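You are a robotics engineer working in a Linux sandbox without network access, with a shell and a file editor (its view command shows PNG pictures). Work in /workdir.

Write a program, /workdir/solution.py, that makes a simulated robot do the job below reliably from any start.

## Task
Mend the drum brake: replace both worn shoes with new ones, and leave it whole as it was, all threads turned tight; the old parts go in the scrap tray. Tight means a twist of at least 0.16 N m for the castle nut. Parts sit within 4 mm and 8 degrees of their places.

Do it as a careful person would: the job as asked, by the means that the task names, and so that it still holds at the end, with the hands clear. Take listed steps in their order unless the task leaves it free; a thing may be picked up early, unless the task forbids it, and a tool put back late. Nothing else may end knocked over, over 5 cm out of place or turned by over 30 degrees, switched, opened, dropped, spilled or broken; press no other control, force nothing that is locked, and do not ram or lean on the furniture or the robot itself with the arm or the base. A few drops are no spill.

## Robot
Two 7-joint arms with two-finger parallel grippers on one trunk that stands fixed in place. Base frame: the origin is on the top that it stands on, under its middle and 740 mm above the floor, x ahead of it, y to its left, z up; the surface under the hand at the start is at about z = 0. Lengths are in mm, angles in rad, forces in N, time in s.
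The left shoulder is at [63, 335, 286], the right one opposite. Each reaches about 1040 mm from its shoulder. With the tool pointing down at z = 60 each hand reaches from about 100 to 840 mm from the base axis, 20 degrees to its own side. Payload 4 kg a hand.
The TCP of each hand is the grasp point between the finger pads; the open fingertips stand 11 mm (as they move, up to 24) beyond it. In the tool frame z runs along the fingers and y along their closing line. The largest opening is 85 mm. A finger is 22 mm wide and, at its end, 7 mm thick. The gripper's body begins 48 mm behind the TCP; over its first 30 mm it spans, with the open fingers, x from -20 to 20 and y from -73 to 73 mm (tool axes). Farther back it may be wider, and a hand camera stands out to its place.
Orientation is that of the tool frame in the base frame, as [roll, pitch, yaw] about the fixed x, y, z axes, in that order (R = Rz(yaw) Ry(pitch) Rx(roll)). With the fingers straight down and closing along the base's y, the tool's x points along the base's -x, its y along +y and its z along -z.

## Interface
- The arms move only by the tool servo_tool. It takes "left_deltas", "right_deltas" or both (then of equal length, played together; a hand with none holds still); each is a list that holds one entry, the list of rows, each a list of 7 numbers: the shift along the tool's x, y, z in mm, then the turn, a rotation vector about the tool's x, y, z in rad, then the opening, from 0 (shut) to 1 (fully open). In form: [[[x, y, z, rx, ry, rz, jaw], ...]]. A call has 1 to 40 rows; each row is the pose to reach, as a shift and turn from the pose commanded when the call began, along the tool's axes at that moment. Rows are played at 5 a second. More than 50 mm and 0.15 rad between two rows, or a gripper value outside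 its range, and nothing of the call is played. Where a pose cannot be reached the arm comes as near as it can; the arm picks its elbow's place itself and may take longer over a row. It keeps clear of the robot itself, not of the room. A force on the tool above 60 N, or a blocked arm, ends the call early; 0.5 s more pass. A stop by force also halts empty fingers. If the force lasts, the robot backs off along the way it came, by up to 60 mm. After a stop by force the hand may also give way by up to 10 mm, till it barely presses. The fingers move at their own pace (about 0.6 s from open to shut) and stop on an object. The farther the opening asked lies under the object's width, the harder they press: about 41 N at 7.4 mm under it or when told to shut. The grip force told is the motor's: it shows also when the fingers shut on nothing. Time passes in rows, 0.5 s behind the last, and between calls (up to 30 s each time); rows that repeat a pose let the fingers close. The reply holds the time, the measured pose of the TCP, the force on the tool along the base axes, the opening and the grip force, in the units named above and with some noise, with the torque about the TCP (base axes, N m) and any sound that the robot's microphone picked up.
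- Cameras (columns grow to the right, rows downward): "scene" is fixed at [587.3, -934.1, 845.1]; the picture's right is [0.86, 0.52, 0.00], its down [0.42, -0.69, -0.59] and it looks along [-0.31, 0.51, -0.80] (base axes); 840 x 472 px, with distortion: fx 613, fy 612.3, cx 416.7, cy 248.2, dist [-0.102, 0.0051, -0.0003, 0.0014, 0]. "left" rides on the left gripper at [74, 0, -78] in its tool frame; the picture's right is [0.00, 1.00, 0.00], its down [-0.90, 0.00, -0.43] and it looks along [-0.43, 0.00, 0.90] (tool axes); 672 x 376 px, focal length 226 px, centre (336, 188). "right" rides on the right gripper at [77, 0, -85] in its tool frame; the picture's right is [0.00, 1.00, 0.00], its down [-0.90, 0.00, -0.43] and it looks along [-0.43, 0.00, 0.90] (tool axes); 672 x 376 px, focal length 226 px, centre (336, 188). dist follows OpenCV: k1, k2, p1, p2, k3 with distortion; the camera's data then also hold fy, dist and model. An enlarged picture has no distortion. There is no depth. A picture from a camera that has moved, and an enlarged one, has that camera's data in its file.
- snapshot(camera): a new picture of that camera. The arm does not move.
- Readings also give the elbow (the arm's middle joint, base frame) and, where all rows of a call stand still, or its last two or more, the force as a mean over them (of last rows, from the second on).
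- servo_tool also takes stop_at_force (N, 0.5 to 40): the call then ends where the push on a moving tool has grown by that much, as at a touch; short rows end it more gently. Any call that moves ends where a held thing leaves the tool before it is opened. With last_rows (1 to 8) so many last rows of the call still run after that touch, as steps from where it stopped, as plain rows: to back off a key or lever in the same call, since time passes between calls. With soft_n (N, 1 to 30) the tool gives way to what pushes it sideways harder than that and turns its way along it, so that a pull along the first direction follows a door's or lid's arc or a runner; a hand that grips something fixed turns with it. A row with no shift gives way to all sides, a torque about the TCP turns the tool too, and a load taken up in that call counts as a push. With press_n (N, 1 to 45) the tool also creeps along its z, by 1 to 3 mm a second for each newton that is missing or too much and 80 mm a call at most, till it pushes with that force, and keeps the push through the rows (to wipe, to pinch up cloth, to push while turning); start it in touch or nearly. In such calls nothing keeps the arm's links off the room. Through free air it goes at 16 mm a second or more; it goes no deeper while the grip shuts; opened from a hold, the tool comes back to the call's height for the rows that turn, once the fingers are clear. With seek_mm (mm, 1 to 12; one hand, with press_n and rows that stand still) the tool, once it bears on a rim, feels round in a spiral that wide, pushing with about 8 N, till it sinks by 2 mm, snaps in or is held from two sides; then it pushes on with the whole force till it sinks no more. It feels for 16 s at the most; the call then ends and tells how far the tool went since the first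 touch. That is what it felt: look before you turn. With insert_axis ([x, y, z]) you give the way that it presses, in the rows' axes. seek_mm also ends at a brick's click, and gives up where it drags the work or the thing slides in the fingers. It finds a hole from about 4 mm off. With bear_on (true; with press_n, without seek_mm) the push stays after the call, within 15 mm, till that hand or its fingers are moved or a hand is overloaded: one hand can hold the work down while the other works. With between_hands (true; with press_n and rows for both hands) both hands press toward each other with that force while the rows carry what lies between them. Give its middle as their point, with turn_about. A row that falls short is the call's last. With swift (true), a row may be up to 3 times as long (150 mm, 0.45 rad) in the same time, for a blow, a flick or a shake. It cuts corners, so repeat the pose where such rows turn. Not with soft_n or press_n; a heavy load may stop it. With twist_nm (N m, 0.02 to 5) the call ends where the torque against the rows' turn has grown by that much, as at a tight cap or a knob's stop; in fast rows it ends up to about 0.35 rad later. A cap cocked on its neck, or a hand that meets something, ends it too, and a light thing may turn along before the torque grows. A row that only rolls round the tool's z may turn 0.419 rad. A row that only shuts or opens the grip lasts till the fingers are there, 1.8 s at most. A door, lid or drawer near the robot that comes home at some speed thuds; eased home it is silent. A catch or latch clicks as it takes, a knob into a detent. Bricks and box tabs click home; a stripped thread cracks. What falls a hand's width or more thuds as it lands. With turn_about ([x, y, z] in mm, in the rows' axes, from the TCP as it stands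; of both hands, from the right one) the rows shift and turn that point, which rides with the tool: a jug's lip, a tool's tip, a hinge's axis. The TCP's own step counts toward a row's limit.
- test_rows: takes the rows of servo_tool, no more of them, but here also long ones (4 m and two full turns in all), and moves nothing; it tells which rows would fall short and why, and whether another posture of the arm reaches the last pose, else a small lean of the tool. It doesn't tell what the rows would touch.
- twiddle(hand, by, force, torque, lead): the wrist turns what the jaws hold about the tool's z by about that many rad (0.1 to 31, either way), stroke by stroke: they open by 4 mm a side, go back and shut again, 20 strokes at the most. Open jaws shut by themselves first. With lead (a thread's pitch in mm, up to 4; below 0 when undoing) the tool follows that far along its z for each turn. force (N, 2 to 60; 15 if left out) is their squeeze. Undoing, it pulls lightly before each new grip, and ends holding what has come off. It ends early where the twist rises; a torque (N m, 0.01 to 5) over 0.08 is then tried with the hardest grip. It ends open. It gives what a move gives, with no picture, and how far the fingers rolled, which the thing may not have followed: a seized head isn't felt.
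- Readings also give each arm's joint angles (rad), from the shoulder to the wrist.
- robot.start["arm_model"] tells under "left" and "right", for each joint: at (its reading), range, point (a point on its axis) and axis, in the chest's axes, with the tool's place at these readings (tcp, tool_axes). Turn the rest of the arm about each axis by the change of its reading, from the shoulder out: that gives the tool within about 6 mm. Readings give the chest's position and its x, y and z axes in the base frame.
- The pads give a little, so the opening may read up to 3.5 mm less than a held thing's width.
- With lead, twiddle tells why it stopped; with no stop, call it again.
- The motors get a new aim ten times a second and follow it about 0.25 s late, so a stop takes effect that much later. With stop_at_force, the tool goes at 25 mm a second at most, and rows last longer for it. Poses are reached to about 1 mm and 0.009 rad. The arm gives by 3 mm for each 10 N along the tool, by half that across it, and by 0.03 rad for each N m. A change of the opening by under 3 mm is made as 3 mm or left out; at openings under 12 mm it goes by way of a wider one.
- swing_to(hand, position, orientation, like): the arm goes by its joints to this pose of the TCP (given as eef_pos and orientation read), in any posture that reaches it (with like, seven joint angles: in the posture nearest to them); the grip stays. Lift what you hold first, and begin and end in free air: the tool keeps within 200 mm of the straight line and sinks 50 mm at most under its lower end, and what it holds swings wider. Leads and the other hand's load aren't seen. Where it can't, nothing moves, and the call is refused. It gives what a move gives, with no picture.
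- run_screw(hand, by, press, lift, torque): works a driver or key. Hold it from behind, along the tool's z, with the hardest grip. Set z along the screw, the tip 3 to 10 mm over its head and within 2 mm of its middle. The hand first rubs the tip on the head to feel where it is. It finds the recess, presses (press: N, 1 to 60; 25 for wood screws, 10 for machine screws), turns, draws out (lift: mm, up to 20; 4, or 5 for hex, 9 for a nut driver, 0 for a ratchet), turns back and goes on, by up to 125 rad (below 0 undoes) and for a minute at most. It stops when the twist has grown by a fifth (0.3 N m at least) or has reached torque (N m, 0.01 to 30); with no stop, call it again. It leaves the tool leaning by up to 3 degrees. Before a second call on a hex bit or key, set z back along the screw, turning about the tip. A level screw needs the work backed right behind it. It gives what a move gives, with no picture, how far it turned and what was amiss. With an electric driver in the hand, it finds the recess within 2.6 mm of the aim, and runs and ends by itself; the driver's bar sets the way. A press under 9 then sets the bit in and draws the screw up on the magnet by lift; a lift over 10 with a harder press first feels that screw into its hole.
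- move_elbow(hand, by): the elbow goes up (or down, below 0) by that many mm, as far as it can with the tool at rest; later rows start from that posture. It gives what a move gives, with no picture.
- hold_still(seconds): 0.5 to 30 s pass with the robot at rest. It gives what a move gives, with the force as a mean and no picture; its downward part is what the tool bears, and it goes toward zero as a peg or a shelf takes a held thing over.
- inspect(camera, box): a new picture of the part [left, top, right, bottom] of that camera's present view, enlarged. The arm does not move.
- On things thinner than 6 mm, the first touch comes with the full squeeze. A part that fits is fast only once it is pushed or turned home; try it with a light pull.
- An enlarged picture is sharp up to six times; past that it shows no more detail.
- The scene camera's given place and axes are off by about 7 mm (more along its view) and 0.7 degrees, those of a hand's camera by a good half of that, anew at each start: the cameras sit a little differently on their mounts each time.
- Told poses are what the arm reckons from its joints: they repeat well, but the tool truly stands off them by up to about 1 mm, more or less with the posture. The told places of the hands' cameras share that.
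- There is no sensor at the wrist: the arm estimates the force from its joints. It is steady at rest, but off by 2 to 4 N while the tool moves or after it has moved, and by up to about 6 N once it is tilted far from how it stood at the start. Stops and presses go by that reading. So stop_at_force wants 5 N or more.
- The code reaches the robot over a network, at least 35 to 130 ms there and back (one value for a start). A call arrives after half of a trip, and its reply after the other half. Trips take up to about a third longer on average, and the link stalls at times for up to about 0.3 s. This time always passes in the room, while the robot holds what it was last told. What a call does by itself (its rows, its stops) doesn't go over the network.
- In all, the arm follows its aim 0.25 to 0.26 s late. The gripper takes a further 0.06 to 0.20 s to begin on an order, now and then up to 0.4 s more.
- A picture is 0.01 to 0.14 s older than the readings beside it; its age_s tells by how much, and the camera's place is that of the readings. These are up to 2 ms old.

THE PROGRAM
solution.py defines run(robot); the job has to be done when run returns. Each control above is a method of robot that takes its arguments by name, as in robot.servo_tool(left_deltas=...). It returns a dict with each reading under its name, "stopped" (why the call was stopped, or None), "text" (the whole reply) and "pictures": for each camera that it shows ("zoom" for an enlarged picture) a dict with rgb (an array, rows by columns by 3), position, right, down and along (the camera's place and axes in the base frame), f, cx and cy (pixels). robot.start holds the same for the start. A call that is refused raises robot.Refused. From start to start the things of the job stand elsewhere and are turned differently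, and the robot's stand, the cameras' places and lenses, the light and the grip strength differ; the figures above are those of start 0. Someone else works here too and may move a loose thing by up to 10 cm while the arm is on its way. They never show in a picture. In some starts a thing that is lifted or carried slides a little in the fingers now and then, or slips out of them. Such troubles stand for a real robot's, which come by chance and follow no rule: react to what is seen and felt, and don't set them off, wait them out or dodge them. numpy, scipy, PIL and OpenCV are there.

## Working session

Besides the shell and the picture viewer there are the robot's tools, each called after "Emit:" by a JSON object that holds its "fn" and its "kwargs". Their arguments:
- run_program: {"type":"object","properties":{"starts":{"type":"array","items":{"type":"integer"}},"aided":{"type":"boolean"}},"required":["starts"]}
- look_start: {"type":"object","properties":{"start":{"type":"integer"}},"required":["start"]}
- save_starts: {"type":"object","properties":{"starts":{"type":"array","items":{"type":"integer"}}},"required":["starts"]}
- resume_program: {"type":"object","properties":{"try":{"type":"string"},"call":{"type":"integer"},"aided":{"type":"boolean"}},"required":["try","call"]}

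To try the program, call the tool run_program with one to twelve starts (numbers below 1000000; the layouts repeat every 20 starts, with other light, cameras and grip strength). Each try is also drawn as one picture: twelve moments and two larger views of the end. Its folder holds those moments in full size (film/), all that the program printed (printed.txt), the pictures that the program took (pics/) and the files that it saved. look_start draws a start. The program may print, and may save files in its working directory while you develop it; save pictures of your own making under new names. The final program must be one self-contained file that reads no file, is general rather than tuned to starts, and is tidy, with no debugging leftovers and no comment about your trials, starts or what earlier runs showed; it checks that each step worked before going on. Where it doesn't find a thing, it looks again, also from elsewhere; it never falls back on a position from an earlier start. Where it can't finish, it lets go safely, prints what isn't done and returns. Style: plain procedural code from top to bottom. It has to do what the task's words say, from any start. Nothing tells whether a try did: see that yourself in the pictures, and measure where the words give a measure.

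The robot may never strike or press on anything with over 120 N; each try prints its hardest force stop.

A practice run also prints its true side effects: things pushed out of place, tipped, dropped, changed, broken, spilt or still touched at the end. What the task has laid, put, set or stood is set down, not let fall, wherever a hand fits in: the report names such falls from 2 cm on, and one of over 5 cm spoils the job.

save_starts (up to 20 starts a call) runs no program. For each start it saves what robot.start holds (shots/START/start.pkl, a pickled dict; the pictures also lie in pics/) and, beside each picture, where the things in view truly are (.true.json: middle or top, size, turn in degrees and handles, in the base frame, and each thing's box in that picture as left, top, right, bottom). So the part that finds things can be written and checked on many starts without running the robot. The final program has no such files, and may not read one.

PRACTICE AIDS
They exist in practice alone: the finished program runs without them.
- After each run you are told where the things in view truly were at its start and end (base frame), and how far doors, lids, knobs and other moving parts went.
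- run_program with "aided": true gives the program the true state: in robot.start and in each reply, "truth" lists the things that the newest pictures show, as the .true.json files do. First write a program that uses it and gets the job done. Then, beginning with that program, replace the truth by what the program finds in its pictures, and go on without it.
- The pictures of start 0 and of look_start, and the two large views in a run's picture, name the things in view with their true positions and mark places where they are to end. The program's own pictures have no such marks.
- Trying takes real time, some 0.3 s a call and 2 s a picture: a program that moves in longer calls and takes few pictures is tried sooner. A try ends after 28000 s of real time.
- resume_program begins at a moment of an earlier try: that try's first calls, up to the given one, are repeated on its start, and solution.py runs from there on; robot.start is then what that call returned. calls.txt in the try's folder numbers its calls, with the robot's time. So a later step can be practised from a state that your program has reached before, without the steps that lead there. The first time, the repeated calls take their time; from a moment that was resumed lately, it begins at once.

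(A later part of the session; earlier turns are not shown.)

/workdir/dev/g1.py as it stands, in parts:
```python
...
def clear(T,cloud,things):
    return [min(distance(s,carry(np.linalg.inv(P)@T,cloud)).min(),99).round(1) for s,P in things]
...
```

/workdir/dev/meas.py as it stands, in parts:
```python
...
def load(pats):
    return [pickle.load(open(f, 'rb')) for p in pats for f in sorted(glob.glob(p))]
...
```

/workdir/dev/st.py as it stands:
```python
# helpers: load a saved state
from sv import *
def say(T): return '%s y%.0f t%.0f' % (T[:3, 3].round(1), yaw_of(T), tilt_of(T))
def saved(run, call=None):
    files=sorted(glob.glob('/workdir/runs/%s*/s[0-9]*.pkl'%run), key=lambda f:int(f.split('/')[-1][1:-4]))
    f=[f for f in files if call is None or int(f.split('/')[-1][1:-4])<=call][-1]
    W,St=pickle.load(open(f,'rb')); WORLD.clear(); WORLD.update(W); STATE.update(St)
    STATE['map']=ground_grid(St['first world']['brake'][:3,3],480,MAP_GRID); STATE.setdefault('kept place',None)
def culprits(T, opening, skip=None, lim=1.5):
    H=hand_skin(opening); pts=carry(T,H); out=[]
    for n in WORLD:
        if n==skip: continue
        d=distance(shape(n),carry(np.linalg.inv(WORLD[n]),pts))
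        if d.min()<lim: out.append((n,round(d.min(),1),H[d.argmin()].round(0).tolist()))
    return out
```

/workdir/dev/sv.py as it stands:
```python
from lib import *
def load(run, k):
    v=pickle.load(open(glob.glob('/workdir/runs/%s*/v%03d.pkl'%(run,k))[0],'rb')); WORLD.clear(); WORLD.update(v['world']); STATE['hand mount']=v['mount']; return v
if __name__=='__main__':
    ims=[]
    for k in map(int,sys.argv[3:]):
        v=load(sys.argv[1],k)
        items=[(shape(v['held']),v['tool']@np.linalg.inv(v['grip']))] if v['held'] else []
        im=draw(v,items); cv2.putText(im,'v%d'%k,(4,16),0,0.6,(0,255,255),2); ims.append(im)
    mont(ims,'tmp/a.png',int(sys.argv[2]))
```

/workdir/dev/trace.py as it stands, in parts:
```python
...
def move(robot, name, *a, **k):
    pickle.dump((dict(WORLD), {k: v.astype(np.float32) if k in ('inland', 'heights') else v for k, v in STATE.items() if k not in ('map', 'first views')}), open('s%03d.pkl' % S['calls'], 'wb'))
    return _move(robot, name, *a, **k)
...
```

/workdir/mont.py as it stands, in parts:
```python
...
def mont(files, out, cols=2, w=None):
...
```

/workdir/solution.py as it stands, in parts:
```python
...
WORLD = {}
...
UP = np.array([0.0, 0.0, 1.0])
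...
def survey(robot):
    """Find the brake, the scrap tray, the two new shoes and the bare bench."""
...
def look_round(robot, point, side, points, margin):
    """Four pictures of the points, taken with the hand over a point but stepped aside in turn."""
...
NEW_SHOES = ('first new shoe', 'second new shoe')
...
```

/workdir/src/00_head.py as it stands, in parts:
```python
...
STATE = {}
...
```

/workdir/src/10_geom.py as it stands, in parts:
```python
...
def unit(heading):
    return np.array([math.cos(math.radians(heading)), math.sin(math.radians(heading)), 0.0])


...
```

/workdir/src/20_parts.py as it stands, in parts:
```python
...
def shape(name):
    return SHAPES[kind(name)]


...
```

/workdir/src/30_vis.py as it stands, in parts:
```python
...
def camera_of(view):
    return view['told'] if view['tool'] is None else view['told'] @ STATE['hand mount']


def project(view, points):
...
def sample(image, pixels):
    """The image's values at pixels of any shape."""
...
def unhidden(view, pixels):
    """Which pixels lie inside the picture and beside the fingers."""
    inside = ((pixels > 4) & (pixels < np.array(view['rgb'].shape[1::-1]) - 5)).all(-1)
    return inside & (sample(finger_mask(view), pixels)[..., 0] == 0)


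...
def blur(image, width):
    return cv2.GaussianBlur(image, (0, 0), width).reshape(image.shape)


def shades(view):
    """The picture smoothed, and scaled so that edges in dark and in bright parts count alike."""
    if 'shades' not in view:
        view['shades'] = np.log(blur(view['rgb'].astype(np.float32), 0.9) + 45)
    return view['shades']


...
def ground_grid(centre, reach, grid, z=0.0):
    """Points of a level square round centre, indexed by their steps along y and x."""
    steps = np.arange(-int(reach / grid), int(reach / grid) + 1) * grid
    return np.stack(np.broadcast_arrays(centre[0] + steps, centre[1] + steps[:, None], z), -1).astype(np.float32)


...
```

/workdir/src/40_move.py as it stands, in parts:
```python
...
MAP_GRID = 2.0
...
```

Emit:
{"fn": "run_program", "kwargs": {"starts": [2,4,17,19], "aided": true}}

```text
start 2: the program ran to its end; ended at 270 s after 63 calls; force stops 0; side effects: none; picture: runs/031_start2/film.png
truly, at the start (base frame, mm): new brake shoe middle [272.0, -531.0, 14.0], turned 80.0 degrees; new brake shoe middle [433.0, -507.0, 14.0], turned 26.0 degrees; brake drum middle [297.0, -396.0, 74.0], turned -45.0 degrees; thick brass washer middle [297.0, -396.0, 104.0], turned -45.0 degrees; castle nut middle [297.0, -396.0, 114.0], turned -45.0 degrees; scrap tray top [159.0, -138.0, 4.0], turned -45.0 degrees; leaflet middle [495.0, -94.0, 133.0], turned -48.0 degrees
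truly, at the end (base frame, mm): new brake shoe middle [272.0, -531.0, 14.0], turned 80.0 degrees; new brake shoe middle [433.0, -507.0, 14.0], turned 26.0 degrees; brake drum middle [297.0, -396.0, 74.0], turned -45.0 degrees; thick brass washer middle [297.0, -396.0, 104.0], turned -45.0 degrees; castle nut middle [297.0, -396.0, 114.0], turned -45.0 degrees; scrap tray top [159.0, -138.0, 4.0], turned -45.0 degrees; cork friction disc middle [658.0, -665.0, 28.0], turned -22.0 degrees; cork friction disc middle [552.0, -771.0, 28.0], turned -36.0 degrees; leaflet middle [495.0, -94.0, 133.0], turned -48.0 degrees
The brake is mended.

start 4: the program ran to its end; ended at 274 s after 65 calls; force stops 0; side effects: none; picture: runs/031_start4/film.png
truly, at the start (base frame, mm): new brake shoe middle [354.0, -598.0, 14.0], turned 43.0 degrees; new brake shoe middle [525.0, -620.0, 14.0], turned -36.0 degrees; brake drum middle [297.0, -396.0, 74.0], turned -45.0 degrees; thick brass washer middle [297.0, -396.0, 104.0], turned -45.0 degrees; castle nut middle [297.0, -396.0, 114.0], turned -45.0 degrees; scrap tray top [159.0, -138.0, 4.0], turned -45.0 degrees; leaflet middle [519.0, -265.0, 133.0], turned -26.0 degrees
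truly, at the end (base frame, mm): new brake shoe middle [354.0, -598.0, 14.0], turned 43.0 degrees; new brake shoe middle [525.0, -620.0, 14.0], turned -36.0 degrees; brake drum middle [297.0, -396.0, 74.0], turned -45.0 degrees; thick brass washer middle [297.0, -396.0, 104.0], turned -45.0 degrees; castle nut middle [297.0, -396.0, 114.0], turned -45.0 degrees; cork friction disc middle [658.0, -665.0, 28.0], turned -22.0 degrees; cork friction disc middle [552.0, -771.0, 28.0], turned -36.0 degrees; leaflet middle [519.0, -265.0, 133.0], turned -26.0 degrees; cork friction disc middle [757.0, -764.0, 28.0], turned -50.0 degrees; black spring plate middle [651.0, -870.0, 28.0], turned -37.0 degrees
The brake is mended.

start 17: the program ran to its end; ended at 276 s after 64 calls; force stops 0; side effects: none; picture: runs/031_start17/film.png
truly, at the start (base frame, mm): new brake shoe middle [353.0, -561.0, 14.0], turned 165.0 degrees; new brake shoe middle [492.0, -437.0, 14.0], turned -46.0 degrees; brake drum middle [297.0, -396.0, 74.0], turned -45.0 degrees; thick brass washer middle [297.0, -396.0, 104.0], turned -45.0 degrees; castle nut middle [297.0, -396.0, 114.0], turned -45.0 degrees; scrap tray top [159.0, -138.0, 4.0], turned -45.0 degrees; leaflet middle [443.0, -52.0, 133.0], turned -53.0 degrees; cork friction disc middle [552.0, -771.0, 28.0], turned -36.0 degrees; cork friction disc middle [658.0, -665.0, 28.0], turned -22.0 degrees; scrap tray middle [159.0, -138.0, 18.0], turned -45.0 degrees
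truly, at the end (base frame, mm): new brake shoe middle [353.0, -561.0, 14.0], turned 165.0 degrees; new brake shoe middle [492.0, -437.0, 14.0], turned -46.0 degrees; brake drum middle [297.0, -396.0, 74.0], turned -45.0 degrees; thick brass washer middle [297.0, -396.0, 104.0], turned -45.0 degrees; castle nut middle [297.0, -396.0, 114.0], turned -45.0 degrees; scrap tray top [159.0, -138.0, 4.0], turned -45.0 degrees; leaflet middle [443.0, -52.0, 133.0], turned -53.0 degrees; cork friction disc middle [658.0, -665.0, 28.0], turned -22.0 degrees; cork friction disc middle [552.0, -771.0, 28.0], turned -36.0 degrees
The brake is mended.

start 19: the program ran to its end; ended at 271 s after 62 calls; force stops 0; side effects: none; picture: runs/031_start19/film.png
truly, at the start (base frame, mm): new brake shoe middle [370.0, -529.0, 14.0], turned -66.0 degrees; new brake shoe middle [491.0, -589.0, 14.0], turned 100.0 degrees; brake drum middle [297.0, -396.0, 74.0], turned -45.0 degrees; thick brass washer middle [297.0, -396.0, 104.0], turned -45.0 degrees; castle nut middle [297.0, -396.0, 114.0], turned -45.0 degrees; scrap tray top [159.0, -138.0, 4.0], turned -45.0 degrees; leaflet middle [473.0, -290.0, 133.0], turned -49.0 degrees
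truly, at the end (base frame, mm): new brake shoe middle [370.0, -529.0, 14.0], turned -66.0 degrees; new brake shoe middle [491.0, -589.0, 14.0], turned 100.0 degrees; brake drum middle [297.0, -396.0, 74.0], turned -45.0 degrees; thick brass washer middle [297.0, -396.0, 104.0], turned -45.0 degrees; castle nut middle [297.0, -396.0, 114.0], turned -45.0 degrees; scrap tray top [159.0, -138.0, 4.0], turned -45.0 degrees; leaflet middle [473.0, -290.0, 133.0], turned -49.0 degrees; cork friction disc middle [658.0, -665.0, 28.0], turned -22.0 degrees; cork friction disc middle [552.0, -771.0, 28.0], turned -36.0 degrees
The brake is mended.
```

```bash
cd /workdir; cut -c1-190 runs/031_start2/log.txt | grep -v fits | head -30
```

```text
 22   42 calibrate 0.84 [ 297.2 -395.9    0. ] y45.1 t0.0 [1.9 0.5 4.1]
 22   42 survey tray [ 160.3 -138.7    0. ] y135.1 t0.0 first new shoe [ 404.2 -522.8    0. ] y26.4 t0.0 second new shoe [ 266.5 -564.5   -0. ] y80.2 t0.0
 24   70   glance first new shoe True [ 403.3 -522.2    0. ] y26.4 t0.0 q 0.89 0.89 0.91 0.91 v9  TRUE d[ 0.4 -0.3 -0.3] y26.0 t0
 24   70 plan first new shoe NONE 108 0s
 24   70 plan first new shoe NONE 108 0s
 24   70 plan first new shoe NONE 0 0s
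 24   70 plan first new shoe NONE 0 0s
 24   70 SCRAMBLE from [ 403.3 -522.2    0. ] y26.4 t0.0
 26   75   glance first new shoe False [ 434.3 -494.    70.4] y30.0 t0.0 q 0.04 0.04 0.04 0.05 v10  TRUE d[30.4 29.7 70.1] y26.0 t0
 34   92     places [[434.0, -508.0, 14.0], [437.0, -520.0, 8.0], [433.0, -503.0, 27.0]] 105s
 35  124     !  ['right hand out of reach, approached as far as the arm can: row 1'] [539.9, -474.7, 211.9]
 43  140     identify [ 403.5 -522.3    0.6] y26.2 t0.0 q 0.92 v15 82s
 43  140   examine first new shoe True  TRUE d[ 0.7 -0.5  0.2] y26.0 t0
 43  140   HUNT first new shoe [ 463. -477.   84.] True [ 403.5 -522.3    0.6] y26.2 t0.0 .20 0.19 0.88 0.88 v18 187s  TRUE d[ 0.7 -0.5  0.2] y26.0 t0
 43  140 FOUND [ 403.5 -522.3    0.6] y26.2 t0.0  TRUE d[ 0.7 -0.5  0.2] y26.0 t0
 43  140 plan first new shoe NONE 144 0s
 43  140 plan first new shoe NONE 144 0s
 43  140 plan first new shoe NONE 0 0s
 43  140 plan first new shoe NONE 0 0s
 43  140 SCRAMBLE from [ 403.5 -522.3    0.6] y26.2 t0.0
 44  172     !  ['right hand out of reach, approached as far as the arm can: row 1'] [448.4, -460.0, 139.8]
 46  174   glance first new shoe False [ 434.5 -494.2   70.4] y30.0 t0.0 q 0.03 0.03 0.03 0.03 v19  TRUE d[30.7 29.5 70.1] y26.0 t0
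 54  192     places [[434.0, -508.0, 13.0], [437.0, -520.0, 8.0], [425.0, -498.0, 10.0]] 89s
 62  238     identify [ 403.4 -522.3    0.6] y26.3 t0.0 q 0.91 v24 86s
 62  238   examine first new shoe True  TRUE d[ 0.6 -0.5  0.2] y26.0 t0
 62  238   HUNT first new shoe [ 464. -478.   84.] True [ 403.4 -522.3    0.6] y26.3 t0.0 .20 0.19 0.84 0.84 v27 175s  TRUE d[ 0.6 -0.5  0.2] y26.0 t0
 62  238 FOUND [ 403.4 -522.3    0.6] y26.3 t0.0  TRUE d[ 0.6 -0.5  0.2] y26.0 t0
 62  238 PARKED [ 403.4 -522.3    0.6] y26.3 t0.0  TRUE d[ 0.6 -0.5  0.2] y26.0 t0
```

```bash
cd /workdir && cat dev/mv.py; python3 dev/mv.py 030_start215 029_start205; grep -v "fits\|glance.*True\|  grip " runs/030_start215/log.txt | cut -c1-170 | sed -n '1,30p'
```

```text
# top view mosaic of the first wide views with the bench map's outline
from st import *
def top(run):
    saved(run,30); P=STATE['map']; acc=0; cnt=0; W=dict(WORLD)
    for k in (1,2,3,4):
        v=load(run,k); v['tool']=v['tool']; STATE['hand mount']=pickle.load(open(sorted(glob.glob('/workdir/runs/%s*/s[0-9]*.pkl'%run))[0],'rb'))[1]['hand mount']
        px=project(v,P); s=unhidden(v,px)[...,None]; acc=acc+s*sample(v['rgb'].astype(np.float32),px); cnt=cnt+s
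    im=np.ascontiguousarray((acc/np.maximum(cnt,1))[...,::-1].astype(np.uint8))
    cs,_=cv2.findContours((STATE['inland']>0).astype(np.uint8),cv2.RETR_LIST,cv2.CHAIN_APPROX_NONE); cv2.drawContours(im,cs,-1,(255,0,255),1)
    return im,P
if __name__=='__main__':
    ims=[]
    for run in sys.argv[1:]:
        im,P=top(run)
        for l in open(glob.glob('/workdir/runs/%s*/log.txt'%run)[0]):
            if 'plan drum to' in l or 'replan' in l:
                c=np.array(l.split('[')[1].split(']')[0].split(),float); cv2.circle(im,tuple(((c[:2]-P[0,0,:2])/2).astype(int)),34,(0,255,255),1)
        im=np.ascontiguousarray(im[::-1]); cv2.putText(im,run,(4,16),0,0.6,(0,255,255),2); ims.append(im)
    mont(ims,'tmp/a.png',3)
 23   42 calibrate 0.80 [ 297.5 -396.3   -0. ] y45.0 t0.0 [-1.3  0.2 -0.4]
 23   42 survey tray [ 160.4 -140.1    0. ] y134.9 t0.0 first new shoe [ 486.5 -524.1    0. ] y85.0 t0.0 second new shoe [ 426.9 -592.2    0. ] y-122.7 t0.0
 23   42 plan nut to [ 393.5 -300.3    0.4] y90.0 t0.0 G [-0. -0. 26.] [ 0.  0. -1.]  post [292.   1.] [339.  -5.] tight 3.2 2.8 4s
 30  141     twiddle -31 [297.5, -395.0, 136.6] w 36.0 M [-0.3, 0.3, -0.07] None ['fingers rolled: -13.963', 'strokes: 5']
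 30  141     elbow [185.0, -689.0, 467.0] [ -69.   65. -109.  135.   60.   85.  175.]
 31  211     twiddle -31 [296.8, -395.8, 139.9] w 36.0 M [-0.18, 0.28, -0.11] None ['fingers rolled: -12.566', 'strokes: 5']
 32  278     twiddle -31 [297.7, -396.6, 147.6] w 23.9 M [-0.51, 0.29, -0.1] it has come off its thread and is still held ['fingers rolled: -12.566', 'strokes: 5']
 36  290   take nut True w 23.9 z 165
 41  301   bring 0.2 F [0.6 0.2 0.5]
 44  307     !  ['right hand out of reach, approached as far as the arm can: row 1'] [394.1, -299.5, 86.1]
 46  309 plan washer to [ 453.5 -360.3    0.1] y60.0 t0.0 G [ 0. -0. 25.] [-0.  0. -1.]  post [288.   1.] [398.   4.] tight 4.1 4.1 4s
 53  330   take washer True w 29.5 z 164
 58  341   bring -0.2 F [0.9 1.4 5.3]
 62  348 plan drum to [ 573.5 -600.3   -0.1] y90.0 t0.0 G [-0. -0. 61.] [ 0.  0. -1.]  post [279.  -5.] [586.  -2.] tight 0.1 0.0 0s
 70  368   take drum True w 39.6 z 171
 76  382   bring 16.6 F [ 0.9  3.8 -1.2]
 81  389   glance drum False [ 573.8 -600.2   16.6] y90.0 t0.2 q 0.30 0.30 0.36 0.34 v17 
 90  409     places [[578.0, -602.0, 43.0]] 13s
 98  438     identify [ 582.7 -605.8   16.1] y19.2 t13.9 q 0.88 v22 16s
 98  438   examine drum True 
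 98  438   HUNT drum [ 574. -600.   44.] True [ 582.7 -605.8   16.1] y89.6 t13.9 .14 0.14 0.23 0.23 v25 29s 
 98  438 plan drum to [ 573.5 -600.3   -0.1] y90.0 t0.0 G [-1. -2. 60.] [ 0.07  0.12 -0.99]  post [557.  -3.] [631.  -2.] tight 0.3 0.0 1s
106  474   take drum True w 39.6 z 115
111  482   bring 15.7 F [ 0.6  0.9 -2. ]
116  489   glance drum False [ 573.6 -600.2   15.6] y90.1 t0.2 q 0.33 0.32 0.39 0.40 v28 
125  509     places [[577.0, -601.0, 43.0]] 14s
133  539     identify [ 582.4 -605.3   16. ] y162.8 t13.8 q 0.91 v33 16s
133  539   examine drum True 
133  539   HUNT drum [ 574. -600.   43.] True [ 582.4 -605.3   16. ] y89.5 t13.8 .12 0.12 0.23 0.23 v36 30s 
133  539 plan drum to [ 573.5 -600.3   -0.1] y90.0 t0.0 G [-1. -2. 60.] [ 0.07  0.12 -0.99]  post [557.  -3.] [631.  -2.] tight 0.3 0.0 1s
```

View /workdir/tmp/a.png

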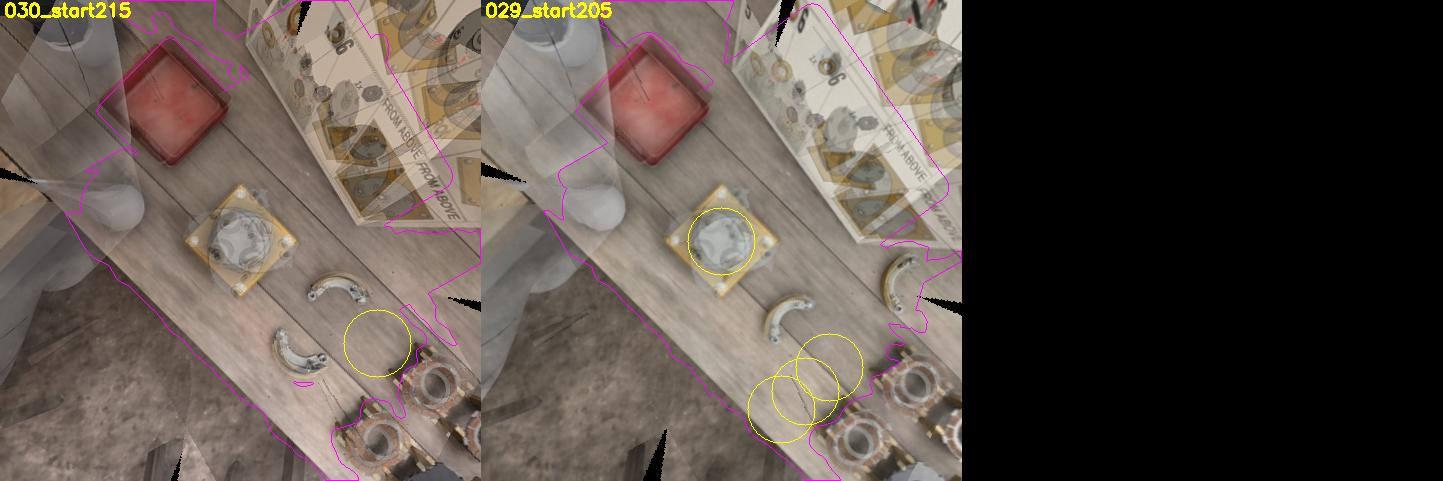

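```bash
cd /workdir && cat > dev/r9.py <<'EOF'
from st import *
run='030_start215'; saved(run,60); P=STATE['map']; inl=STATE['inland']
cs,_=cv2.findContours((inl>0).astype(np.uint8),cv2.RETR_LIST,cv2.CHAIN_APPROX_NONE); pts=np.vstack([P[c[:,0,1],c[:,0,0]] for c in cs])
mount=STATE['hand mount']; ims=[]
for k in (1,2,4,18,19,20):
    v=load(run,k); STATE['hand mount']=mount; u0=project(v,np.array([600,-630,0.])).astype(int); K=3 if k<5 else 2
    im=cv2.resize(v['rgb'][...,::-1],None,fx=K,fy=K,interpolation=cv2.INTER_CUBIC).copy()
    for u in project(v,pts): cv2.circle(im,tuple((u*K+K/2).astype(int)),1,(255,0,255),-1)
    for u in project(v,[np.array([573.5,-600.3,0])+67*unit(a) for a in range(0,360,4)]): cv2.circle(im,tuple((u*K+K/2).astype(int)),1,(0,255,255),-1)
    u=u0*K; ims.append(cv2.copyMakeBorder(im,400,400,400,400,0)[u[1]+200:u[1]+600,u[0]+170:u[0]+630])
mont(ims,'tmp/a.png',3)
EOF
python3 dev/r9.py
```

```text
(no output)
```

View /workdir/tmp/a.png

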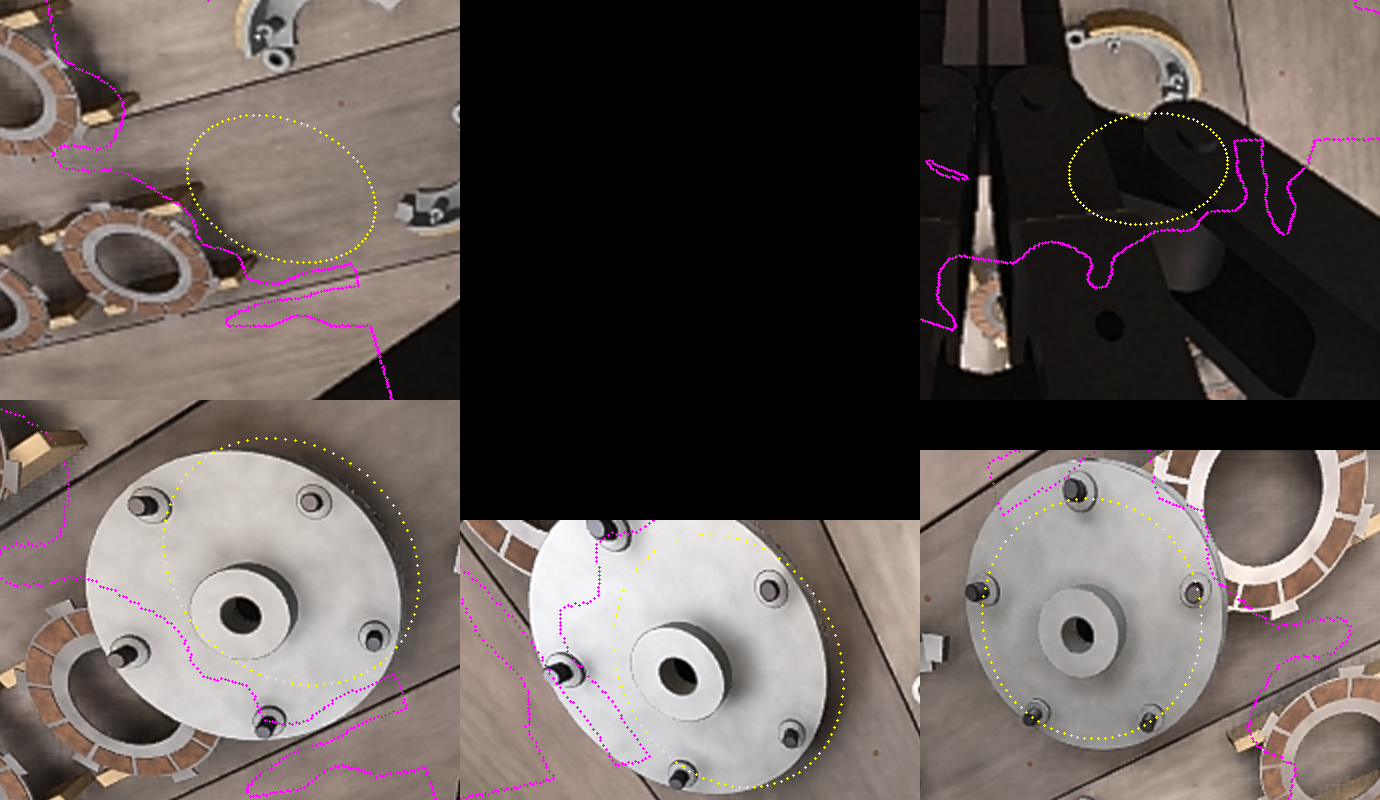

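```bash
cd /workdir && cat > dev/e12.py <<'EOF'


def mend(robot):
    survey(robot)
    centre = WORLD['brake'][:3, 3]
    look_round(robot, centre + 3 * (sum(WORLD[n][:3, 3] for n in NEW_SHOES) / 2 - centre) + 260 * UP, 60, None, 0)
    move(robot, 'nut', None, lambda T: True)
EOF
cat src/*.py dev/trace.py dev/e12.py > solution.py
```

```text
(no output)
```

Emit:
{"fn": "run_program", "kwargs": {"starts": [215,205,204,219,218,206,211,201,208,212], "aided": true}}

```text
start 215: the program ran to its end; ended at 85 s after 31 calls; force stops 0; side effects: none; picture: runs/032_start215/film.png
truly, at the start (base frame, mm): new brake shoe middle [488.0, -490.0, 14.0], turned 85.0 degrees; new brake shoe middle [408.0, -619.0, 14.0], turned -123.0 degrees; brake drum middle [297.0, -396.0, 74.0], turned -45.0 degrees; thick brass washer middle [297.0, -396.0, 104.0], turned -45.0 degrees; castle nut middle [297.0, -396.0, 114.0], turned -45.0 degrees; scrap tray top [159.0, -138.0, 4.0], turned -45.0 degrees; leaflet middle [499.0, -137.0, 133.0], turned -58.0 degrees
truly, at the end (base frame, mm): new brake shoe middle [488.0, -490.0, 14.0], turned 85.0 degrees; new brake shoe middle [408.0, -619.0, 14.0], turned -123.0 degrees; brake drum middle [297.0, -396.0, 74.0], turned -45.0 degrees; thick brass washer middle [297.0, -396.0, 104.0], turned -45.0 degrees; castle nut middle [297.0, -396.0, 114.0], turned -45.0 degrees; scrap tray top [159.0, -138.0, 4.0], turned -45.0 degrees; cork friction disc middle [658.0, -665.0, 28.0], turned -22.0 degrees; cork friction disc middle [552.0, -771.0, 28.0], turned -36.0 degrees; cork friction disc middle [757.0, -764.0, 28.0], turned -50.0 degrees; black spring plate middle [651.0, -870.0, 28.0],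 turned -37.0 degrees; splined clutch hub middle [880.0, -809.0, 22.0], turned -45.0 degrees
The brake is mended.

start 205: the program ran to its end; ended at 86 s after 31 calls; force stops 0; side effects: none; picture: runs/032_start205/film.png
truly, at the start (base frame, mm): new brake shoe middle [422.0, -544.0, 14.0], turned 136.0 degrees; new brake shoe middle [642.0, -477.0, 14.0], turned 163.0 degrees; brake drum middle [297.0, -396.0, 74.0], turned -45.0 degrees; thick brass washer middle [297.0, -396.0, 104.0], turned -45.0 degrees; castle nut middle [297.0, -396.0, 114.0], turned -45.0 degrees; scrap tray top [159.0, -138.0, 4.0], turned -45.0 degrees; leaflet middle [520.0, -175.0, 133.0], turned -54.0 degrees; cork friction disc middle [552.0, -771.0, 28.0], turned -36.0 degrees; cork friction disc middle [658.0, -665.0, 28.0], turned -22.0 degrees
truly, at the end (base frame, mm): new brake shoe middle [422.0, -544.0, 14.0], turned 136.0 degrees; new brake shoe middle [642.0, -477.0, 14.0], turned 163.0 degrees; brake drum middle [297.0, -396.0, 74.0], turned -45.0 degrees; thick brass washer middle [297.0, -396.0, 104.0], turned -45.0 degrees; castle nut middle [297.0, -396.0, 114.0], turned -45.0 degrees; scrap tray top [159.0, -138.0, 4.0], turned -45.0 degrees; cork friction disc middle [658.0, -665.0, 28.0], turned -22.0 degrees; cork friction disc middle [552.0, -771.0, 28.0], turned -36.0 degrees; cork friction disc middle [757.0, -764.0, 28.0], turned -50.0 degrees; leaflet middle [520.0, -175.0, 133.0], turned -54.0 degrees
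The brake is mended.

start 204: the program ran to its end; ended at 88 s after 30 calls; force stops 0; side effects: none; picture: runs/032_start204/film.png
truly, at the start (base frame, mm): new brake shoe middle [354.0, -598.0, 14.0], turned 43.0 degrees; new brake shoe middle [525.0, -620.0, 14.0], turned -36.0 degrees; brake drum middle [297.0, -396.0, 74.0], turned -45.0 degrees; thick brass washer middle [297.0, -396.0, 104.0], turned -45.0 degrees; castle nut middle [297.0, -396.0, 114.0], turned -45.0 degrees; scrap tray top [159.0, -138.0, 4.0], turned -45.0 degrees; leaflet middle [519.0, -265.0, 133.0], turned -26.0 degrees
truly, at the end (base frame, mm): new brake shoe middle [354.0, -598.0, 14.0], turned 43.0 degrees; new brake shoe middle [525.0, -620.0, 14.0], turned -36.0 degrees; brake drum middle [297.0, -396.0, 74.0], turned -45.0 degrees; thick brass washer middle [297.0, -396.0, 104.0], turned -45.0 degrees; castle nut middle [297.0, -396.0, 114.0], turned -45.0 degrees; scrap tray top [159.0, -138.0, 4.0], turned -45.0 degrees; cork friction disc middle [552.0, -771.0, 28.0], turned -36.0 degrees; cork friction disc middle [658.0, -665.0, 28.0], turned -22.0 degrees; black spring plate middle [651.0, -870.0, 28.0], turned -37.0 degrees; cork friction disc middle [757.0, -764.0, 28.0], turned -50.0 degrees; leaflet middle [519.0, -265.0, 133.0], turned -26.0 degrees
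The brake is mended.

start 219: the program ran to its end; ended at 86 s after 31 calls; force stops 0; side effects: none; picture: runs/032_start219/film.png
truly, at the start (base frame, mm): new brake shoe middle [370.0, -529.0, 14.0], turned -66.0 degrees; new brake shoe middle [491.0, -589.0, 14.0], turned 100.0 degrees; brake drum middle [297.0, -396.0, 74.0], turned -45.0 degrees; thick brass washer middle [297.0, -396.0, 104.0], turned -45.0 degrees; castle nut middle [297.0, -396.0, 114.0], turned -45.0 degrees; scrap tray top [159.0, -138.0, 4.0], turned -45.0 degrees; cork friction disc middle [552.0, -771.0, 28.0], turned -36.0 degrees; cork friction disc middle [658.0, -665.0, 28.0], turned -22.0 degrees; leaflet middle [473.0, -290.0, 133.0], turned -49.0 degrees; black spring plate middle [651.0, -870.0, 28.0], turned -37.0 degrees
truly, at the end (base frame, mm): new brake shoe middle [370.0, -529.0, 14.0], turned -66.0 degrees; new brake shoe middle [491.0, -589.0, 14.0], turned 100.0 degrees; brake drum middle [297.0, -396.0, 74.0], turned -45.0 degrees; thick brass washer middle [297.0, -396.0, 104.0], turned -45.0 degrees; castle nut middle [297.0, -396.0, 114.0], turned -45.0 degrees; scrap tray top [159.0, -138.0, 4.0], turned -45.0 degrees; cork friction disc middle [658.0, -665.0, 28.0], turned -22.0 degrees; cork friction disc middle [552.0, -771.0, 28.0], turned -36.0 degrees; cork friction disc middle [757.0, -764.0, 28.0], turned -50.0 degrees; black spring plate middle [651.0, -870.0, 28.0], turned -37.0 degrees; leaflet middle [473.0, -290.0, 133.0], turned -49.0 degrees
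The brake is mended.

start 218: the program ran to its end; ended at 92 s after 31 calls; force stops 0; side effects: none; picture: runs/032_start218/film.png
truly, at the start (base frame, mm): new brake shoe middle [209.0, -502.0, 14.0], turned 38.0 degrees; new brake shoe middle [482.0, -525.0, 14.0], turned -179.0 degrees; brake drum middle [297.0, -396.0, 74.0], turned -45.0 degrees; thick brass washer middle [297.0, -396.0, 104.0], turned -45.0 degrees; castle nut middle [297.0, -396.0, 114.0], turned -45.0 degrees; scrap tray top [159.0, -138.0, 4.0], turned -45.0 degrees; leaflet middle [465.0, -113.0, 133.0], turned -57.0 degrees; cork friction disc middle [658.0, -665.0, 28.0], turned -22.0 degrees; cork friction disc middle [552.0, -771.0, 28.0], turned -36.0 degrees
truly, at the end (base frame, mm): new brake shoe middle [209.0, -502.0, 14.0], turned 38.0 degrees; new brake shoe middle [482.0, -525.0, 14.0], turned -179.0 degrees; brake drum middle [297.0, -396.0, 74.0], turned -45.0 degrees; thick brass washer middle [297.0, -396.0, 104.0], turned -45.0 degrees; castle nut middle [297.0, -396.0, 114.0], turned -45.0 degrees; scrap tray top [159.0, -138.0, 4.0], turned -45.0 degrees; cork friction disc middle [552.0, -771.0, 28.0], turned -36.0 degrees; cork friction disc middle [658.0, -665.0, 28.0], turned -22.0 degrees; black spring plate middle [651.0, -870.0, 28.0], turned -37.0 degrees; cork friction disc middle [757.0, -764.0, 28.0], turned -50.0 degrees; leaflet middle [465.0, -113.0, 133.0], turned -57.0 degrees
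The brake is mended.

start 206: the program ran to its end; ended at 83 s after 31 calls; force stops 0; side effects: none; picture: runs/032_start206/film.png
truly, at the start (base frame, mm): new brake shoe middle [284.0, -545.0, 14.0], turned 26.0 degrees; new brake shoe middle [456.0, -394.0, 14.0], turned -144.0 degrees; brake drum middle [262.0, -361.0, 74.0], turned -45.0 degrees; thick brass washer middle [262.0, -361.0, 104.0], turned -45.0 degrees; castle nut middle [262.0, -361.0, 114.0], turned -45.0 degrees; scrap tray top [124.0, -103.0, 4.0], turned -45.0 degrees; leaflet middle [553.0, -177.0, 133.0], turned -39.0 degrees; cork friction disc middle [516.0, -735.0, 28.0], turned -36.0 degrees; cork friction disc middle [622.0, -629.0, 28.0], turned -22.0 degrees
truly, at the end (base frame, mm): new brake shoe middle [284.0, -545.0, 14.0], turned 26.0 degrees; new brake shoe middle [456.0, -394.0, 14.0], turned -144.0 degrees; brake drum middle [262.0, -361.0, 74.0], turned -45.0 degrees; thick brass washer middle [262.0, -361.0, 104.0], turned -45.0 degrees; castle nut middle [262.0, -361.0, 114.0], turned -45.0 degrees; scrap tray top [124.0, -103.0, 4.0], turned -45.0 degrees; cork friction disc middle [622.0, -629.0, 28.0], turned -22.0 degrees; cork friction disc middle [516.0, -735.0, 28.0], turned -36.0 degrees; cork friction disc middle [721.0, -728.0, 28.0], turned -50.0 degrees; black spring plate middle [615.0, -834.0, 28.0], turned -37.0 degrees; leaflet middle [553.0, -177.0, 133.0], turned -39.0 degrees
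The brake is mended.

start 211: the program ran to its end; ended at 87 s after 31 calls; force stops 0; side effects: none; picture: runs/032_start211/film.png
truly, at the start (base frame, mm): new brake shoe middle [375.0, -559.0, 14.0], turned 96.0 degrees; new brake shoe middle [411.0, -269.0, 14.0], turned -101.0 degrees; brake drum middle [262.0, -361.0, 74.0], turned -45.0 degrees; thick brass washer middle [262.0, -361.0, 104.0], turned -45.0 degrees; castle nut middle [262.0, -361.0, 114.0], turned -45.0 degrees; scrap tray top [124.0, -103.0, 4.0], turned -45.0 degrees; leaflet middle [535.0, -125.0, 133.0], turned -42.0 degrees; cork friction disc middle [622.0, -629.0, 28.0], turned -22.0 degrees; cork friction disc middle [516.0, -735.0, 28.0], turned -36.0 degrees
truly, at the end (base frame, mm): new brake shoe middle [375.0, -559.0, 14.0], turned 96.0 degrees; new brake shoe middle [411.0, -269.0, 14.0], turned -101.0 degrees; brake drum middle [262.0, -361.0, 74.0], turned -45.0 degrees; thick brass washer middle [262.0, -361.0, 104.0], turned -45.0 degrees; castle nut middle [262.0, -361.0, 114.0], turned -45.0 degrees; scrap tray top [124.0, -103.0, 4.0], turned -45.0 degrees; cork friction disc middle [622.0, -629.0, 28.0], turned -22.0 degrees; cork friction disc middle [516.0, -735.0, 28.0], turned -36.0 degrees; cork friction disc middle [721.0, -728.0, 28.0], turned -50.0 degrees; leaflet middle [535.0, -125.0, 133.0], turned -42.0 degrees; black spring plate middle [615.0, -834.0, 28.0], turned -37.0 degrees
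The brake is mended.

start 201: the program ran to its end; ended at 88 s after 31 calls; force stops 0; side effects: none; picture: runs/032_start201/film.png
truly, at the start (base frame, mm): new brake shoe middle [454.0, -645.0, 14.0], turned 134.0 degrees; new brake shoe middle [538.0, -549.0, 14.0], turned -129.0 degrees; brake drum middle [368.0, -467.0, 74.0], turned -45.0 degrees; thick brass washer middle [368.0, -467.0, 104.0], turned -45.0 degrees; castle nut middle [368.0, -467.0, 114.0], turned -45.0 degrees; scrap tray top [230.0, -209.0, 4.0], turned -45.0 degrees; leaflet middle [653.0, -310.0, 133.0], turned -60.0 degrees
truly, at the end (base frame, mm): new brake shoe middle [454.0, -645.0, 14.0], turned 134.0 degrees; new brake shoe middle [538.0, -549.0, 14.0], turned -129.0 degrees; brake drum middle [368.0, -467.0, 74.0], turned -45.0 degrees; thick brass washer middle [368.0, -467.0, 104.0], turned -45.0 degrees; castle nut middle [368.0, -467.0, 114.0], turned -45.0 degrees; scrap tray top [230.0, -209.0, 4.0], turned -45.0 degrees; cork friction disc middle [728.0, -735.0, 28.0], turned -22.0 degrees; cork friction disc middle [622.0, -841.0, 28.0], turned -36.0 degrees; cork friction disc middle [827.0, -834.0, 28.0], turned -50.0 degrees; leaflet middle [653.0, -310.0, 133.0], turned -60.0 degrees; black spring plate middle [721.0, -940.0, 28.0], turned -37.0 degrees
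The brake is mended.

start 208: the program ran to its end; ended at 87 s after 31 calls; force stops 0; side effects: none; picture: runs/032_start208/film.png
truly, at the start (base frame, mm): new brake shoe middle [472.0, -549.0, 14.0], turned -69.0 degrees; new brake shoe middle [311.0, -573.0, 14.0], turned 60.0 degrees; brake drum middle [332.0, -431.0, 74.0], turned -45.0 degrees; thick brass washer middle [332.0, -431.0, 104.0], turned -45.0 degrees; castle nut middle [332.0, -431.0, 114.0], turned -45.0 degrees; scrap tray top [194.0, -173.0, 4.0], turned -45.0 degrees; leaflet middle [554.0, -230.0, 133.0], turned -42.0 degrees
truly, at the end (base frame, mm): new brake shoe middle [472.0, -549.0, 14.0], turned -69.0 degrees; new brake shoe middle [311.0, -573.0, 14.0], turned 60.0 degrees; brake drum middle [332.0, -431.0, 74.0], turned -45.0 degrees; thick brass washer middle [332.0, -431.0, 104.0], turned -45.0 degrees; castle nut middle [332.0, -431.0, 114.0], turned -45.0 degrees; scrap tray top [194.0, -173.0, 4.0], turned -45.0 degrees; cork friction disc middle [587.0, -806.0, 28.0], turned -36.0 degrees; cork friction disc middle [693.0, -700.0, 28.0], turned -22.0 degrees; black spring plate middle [686.0, -905.0, 28.0], turned -37.0 degrees; cork friction disc middle [792.0, -799.0, 28.0], turned -50.0 degrees
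The brake is mended.

start 212: the program ran to its end; ended at 89 s after 31 calls; force stops 0; side effects: none; picture: runs/032_start212/film.png
truly, at the start (base frame, mm): new brake shoe middle [453.0, -449.0, 14.0], turned 143.0 degrees; new brake shoe middle [364.0, -568.0, 14.0], turned -59.0 degrees; brake drum middle [297.0, -396.0, 74.0], turned -45.0 degrees; thick brass washer middle [297.0, -396.0, 104.0], turned -45.0 degrees; castle nut middle [297.0, -396.0, 114.0], turned -45.0 degrees; scrap tray top [159.0, -138.0, 4.0], turned -45.0 degrees; leaflet middle [511.0, -137.0, 133.0], turned -49.0 degrees
truly, at the end (base frame, mm): new brake shoe middle [453.0, -449.0, 14.0], turned 143.0 degrees; new brake shoe middle [364.0, -568.0, 14.0], turned -59.0 degrees; brake drum middle [297.0, -396.0, 74.0], turned -45.0 degrees; thick brass washer middle [297.0, -396.0, 104.0], turned -45.0 degrees; castle nut middle [297.0, -396.0, 114.0], turned -45.0 degrees; scrap tray top [159.0, -138.0, 4.0], turned -45.0 degrees; cork friction disc middle [658.0, -665.0, 28.0], turned -22.0 degrees; cork friction disc middle [552.0, -771.0, 28.0], turned -36.0 degrees; cork friction disc middle [757.0, -764.0, 28.0], turned -50.0 degrees; black spring plate middle [651.0, -870.0, 28.0], turned -37.0 degrees; splined clutch hub middle [880.0, -809.0, 22.0], turned -45.0 degrees
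The brake is mended.
```

```bash
cd /workdir && cat > dev/m6.py <<'EOF'
from st import *
from scipy.ndimage import binary_opening
def map_new(views, thr=0.2):
    points, grains, tones = ground_grid(WORLD['brake'][:3, 3], 520, MAP_GRID), [], []
    for view in views:
        pixels = project(view, points)
        image, seen = sample(shades(view), pixels).mean(-1), unhidden(view, pixels)
        grain = blur(image, 0.6) - blur(image, 2)
        grains.append((seen * grain / np.sqrt(blur(grain * grain, 2) + 1e-5), seen)); tones.append(cv2.medianBlur(image,5))
    agree=np.zeros((len(views),)+points.shape[:2])
    for (i,(a, sees_a)), (j,(b, sees_b)) in itertools.combinations(enumerate(grains), 2):
        agree[[i,j]]+=(blur(a * b, 7) > 0.4 * np.sqrt(blur(a * a, 7) * blur(b * b, 7) + 1e-3)) & sees_a & sees_b
    agree=(agree>0).astype(np.float32)
    off=np.array([np.abs(t-blur(t*m,20)/(blur(m,20)+1e-6)) for t,m in zip(tones,agree)])
    off=(off*agree).sum(0)/np.maximum(agree.sum(0),1)
    return points, agree.any(0), agree.any(0)&(off<thr), off
ims=[]
for run in sys.argv[1:]:
    saved(run); W=dict(WORLD); mount=STATE['hand mount']; V=[load(run,k) for k in (1,2,3,4,9,10,11,12)]; WORLD.clear(); WORLD.update(W); STATE['hand mount']=mount
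    P,b0,b1,off=map_new(V); acc=cnt=0
    for n,v in enumerate(V):
        px=project(v,P); s=unhidden(v,px)[...,None]/np.linalg.norm(P-camera_of(v)[:3,3],axis=-1,keepdims=True)**6*1e15; acc=acc+s*sample(v['rgb'].astype(np.float32),px); cnt=cnt+s
    im=np.ascontiguousarray((acc/np.maximum(cnt,1e-9))[...,::-1].astype(np.uint8))
    im=cv2.resize(im,None,fx=2,fy=2,interpolation=cv2.INTER_CUBIC)
    for b,c in ((b0,(255,0,255)),(b1,(0,255,255))):
        cs,_=cv2.findContours(cv2.resize(b.astype(np.uint8),None,fx=2,fy=2),cv2.RETR_LIST,cv2.CHAIN_APPROX_NONE); cv2.drawContours(im,cs,-1,c,1)
    ims.append(np.ascontiguousarray(im[::-1][340:,300:]))
mont(ims,'tmp/a.png',2)
EOF
python3 dev/m6.py 032_start215 032_start205
```

```text
(no output)
```

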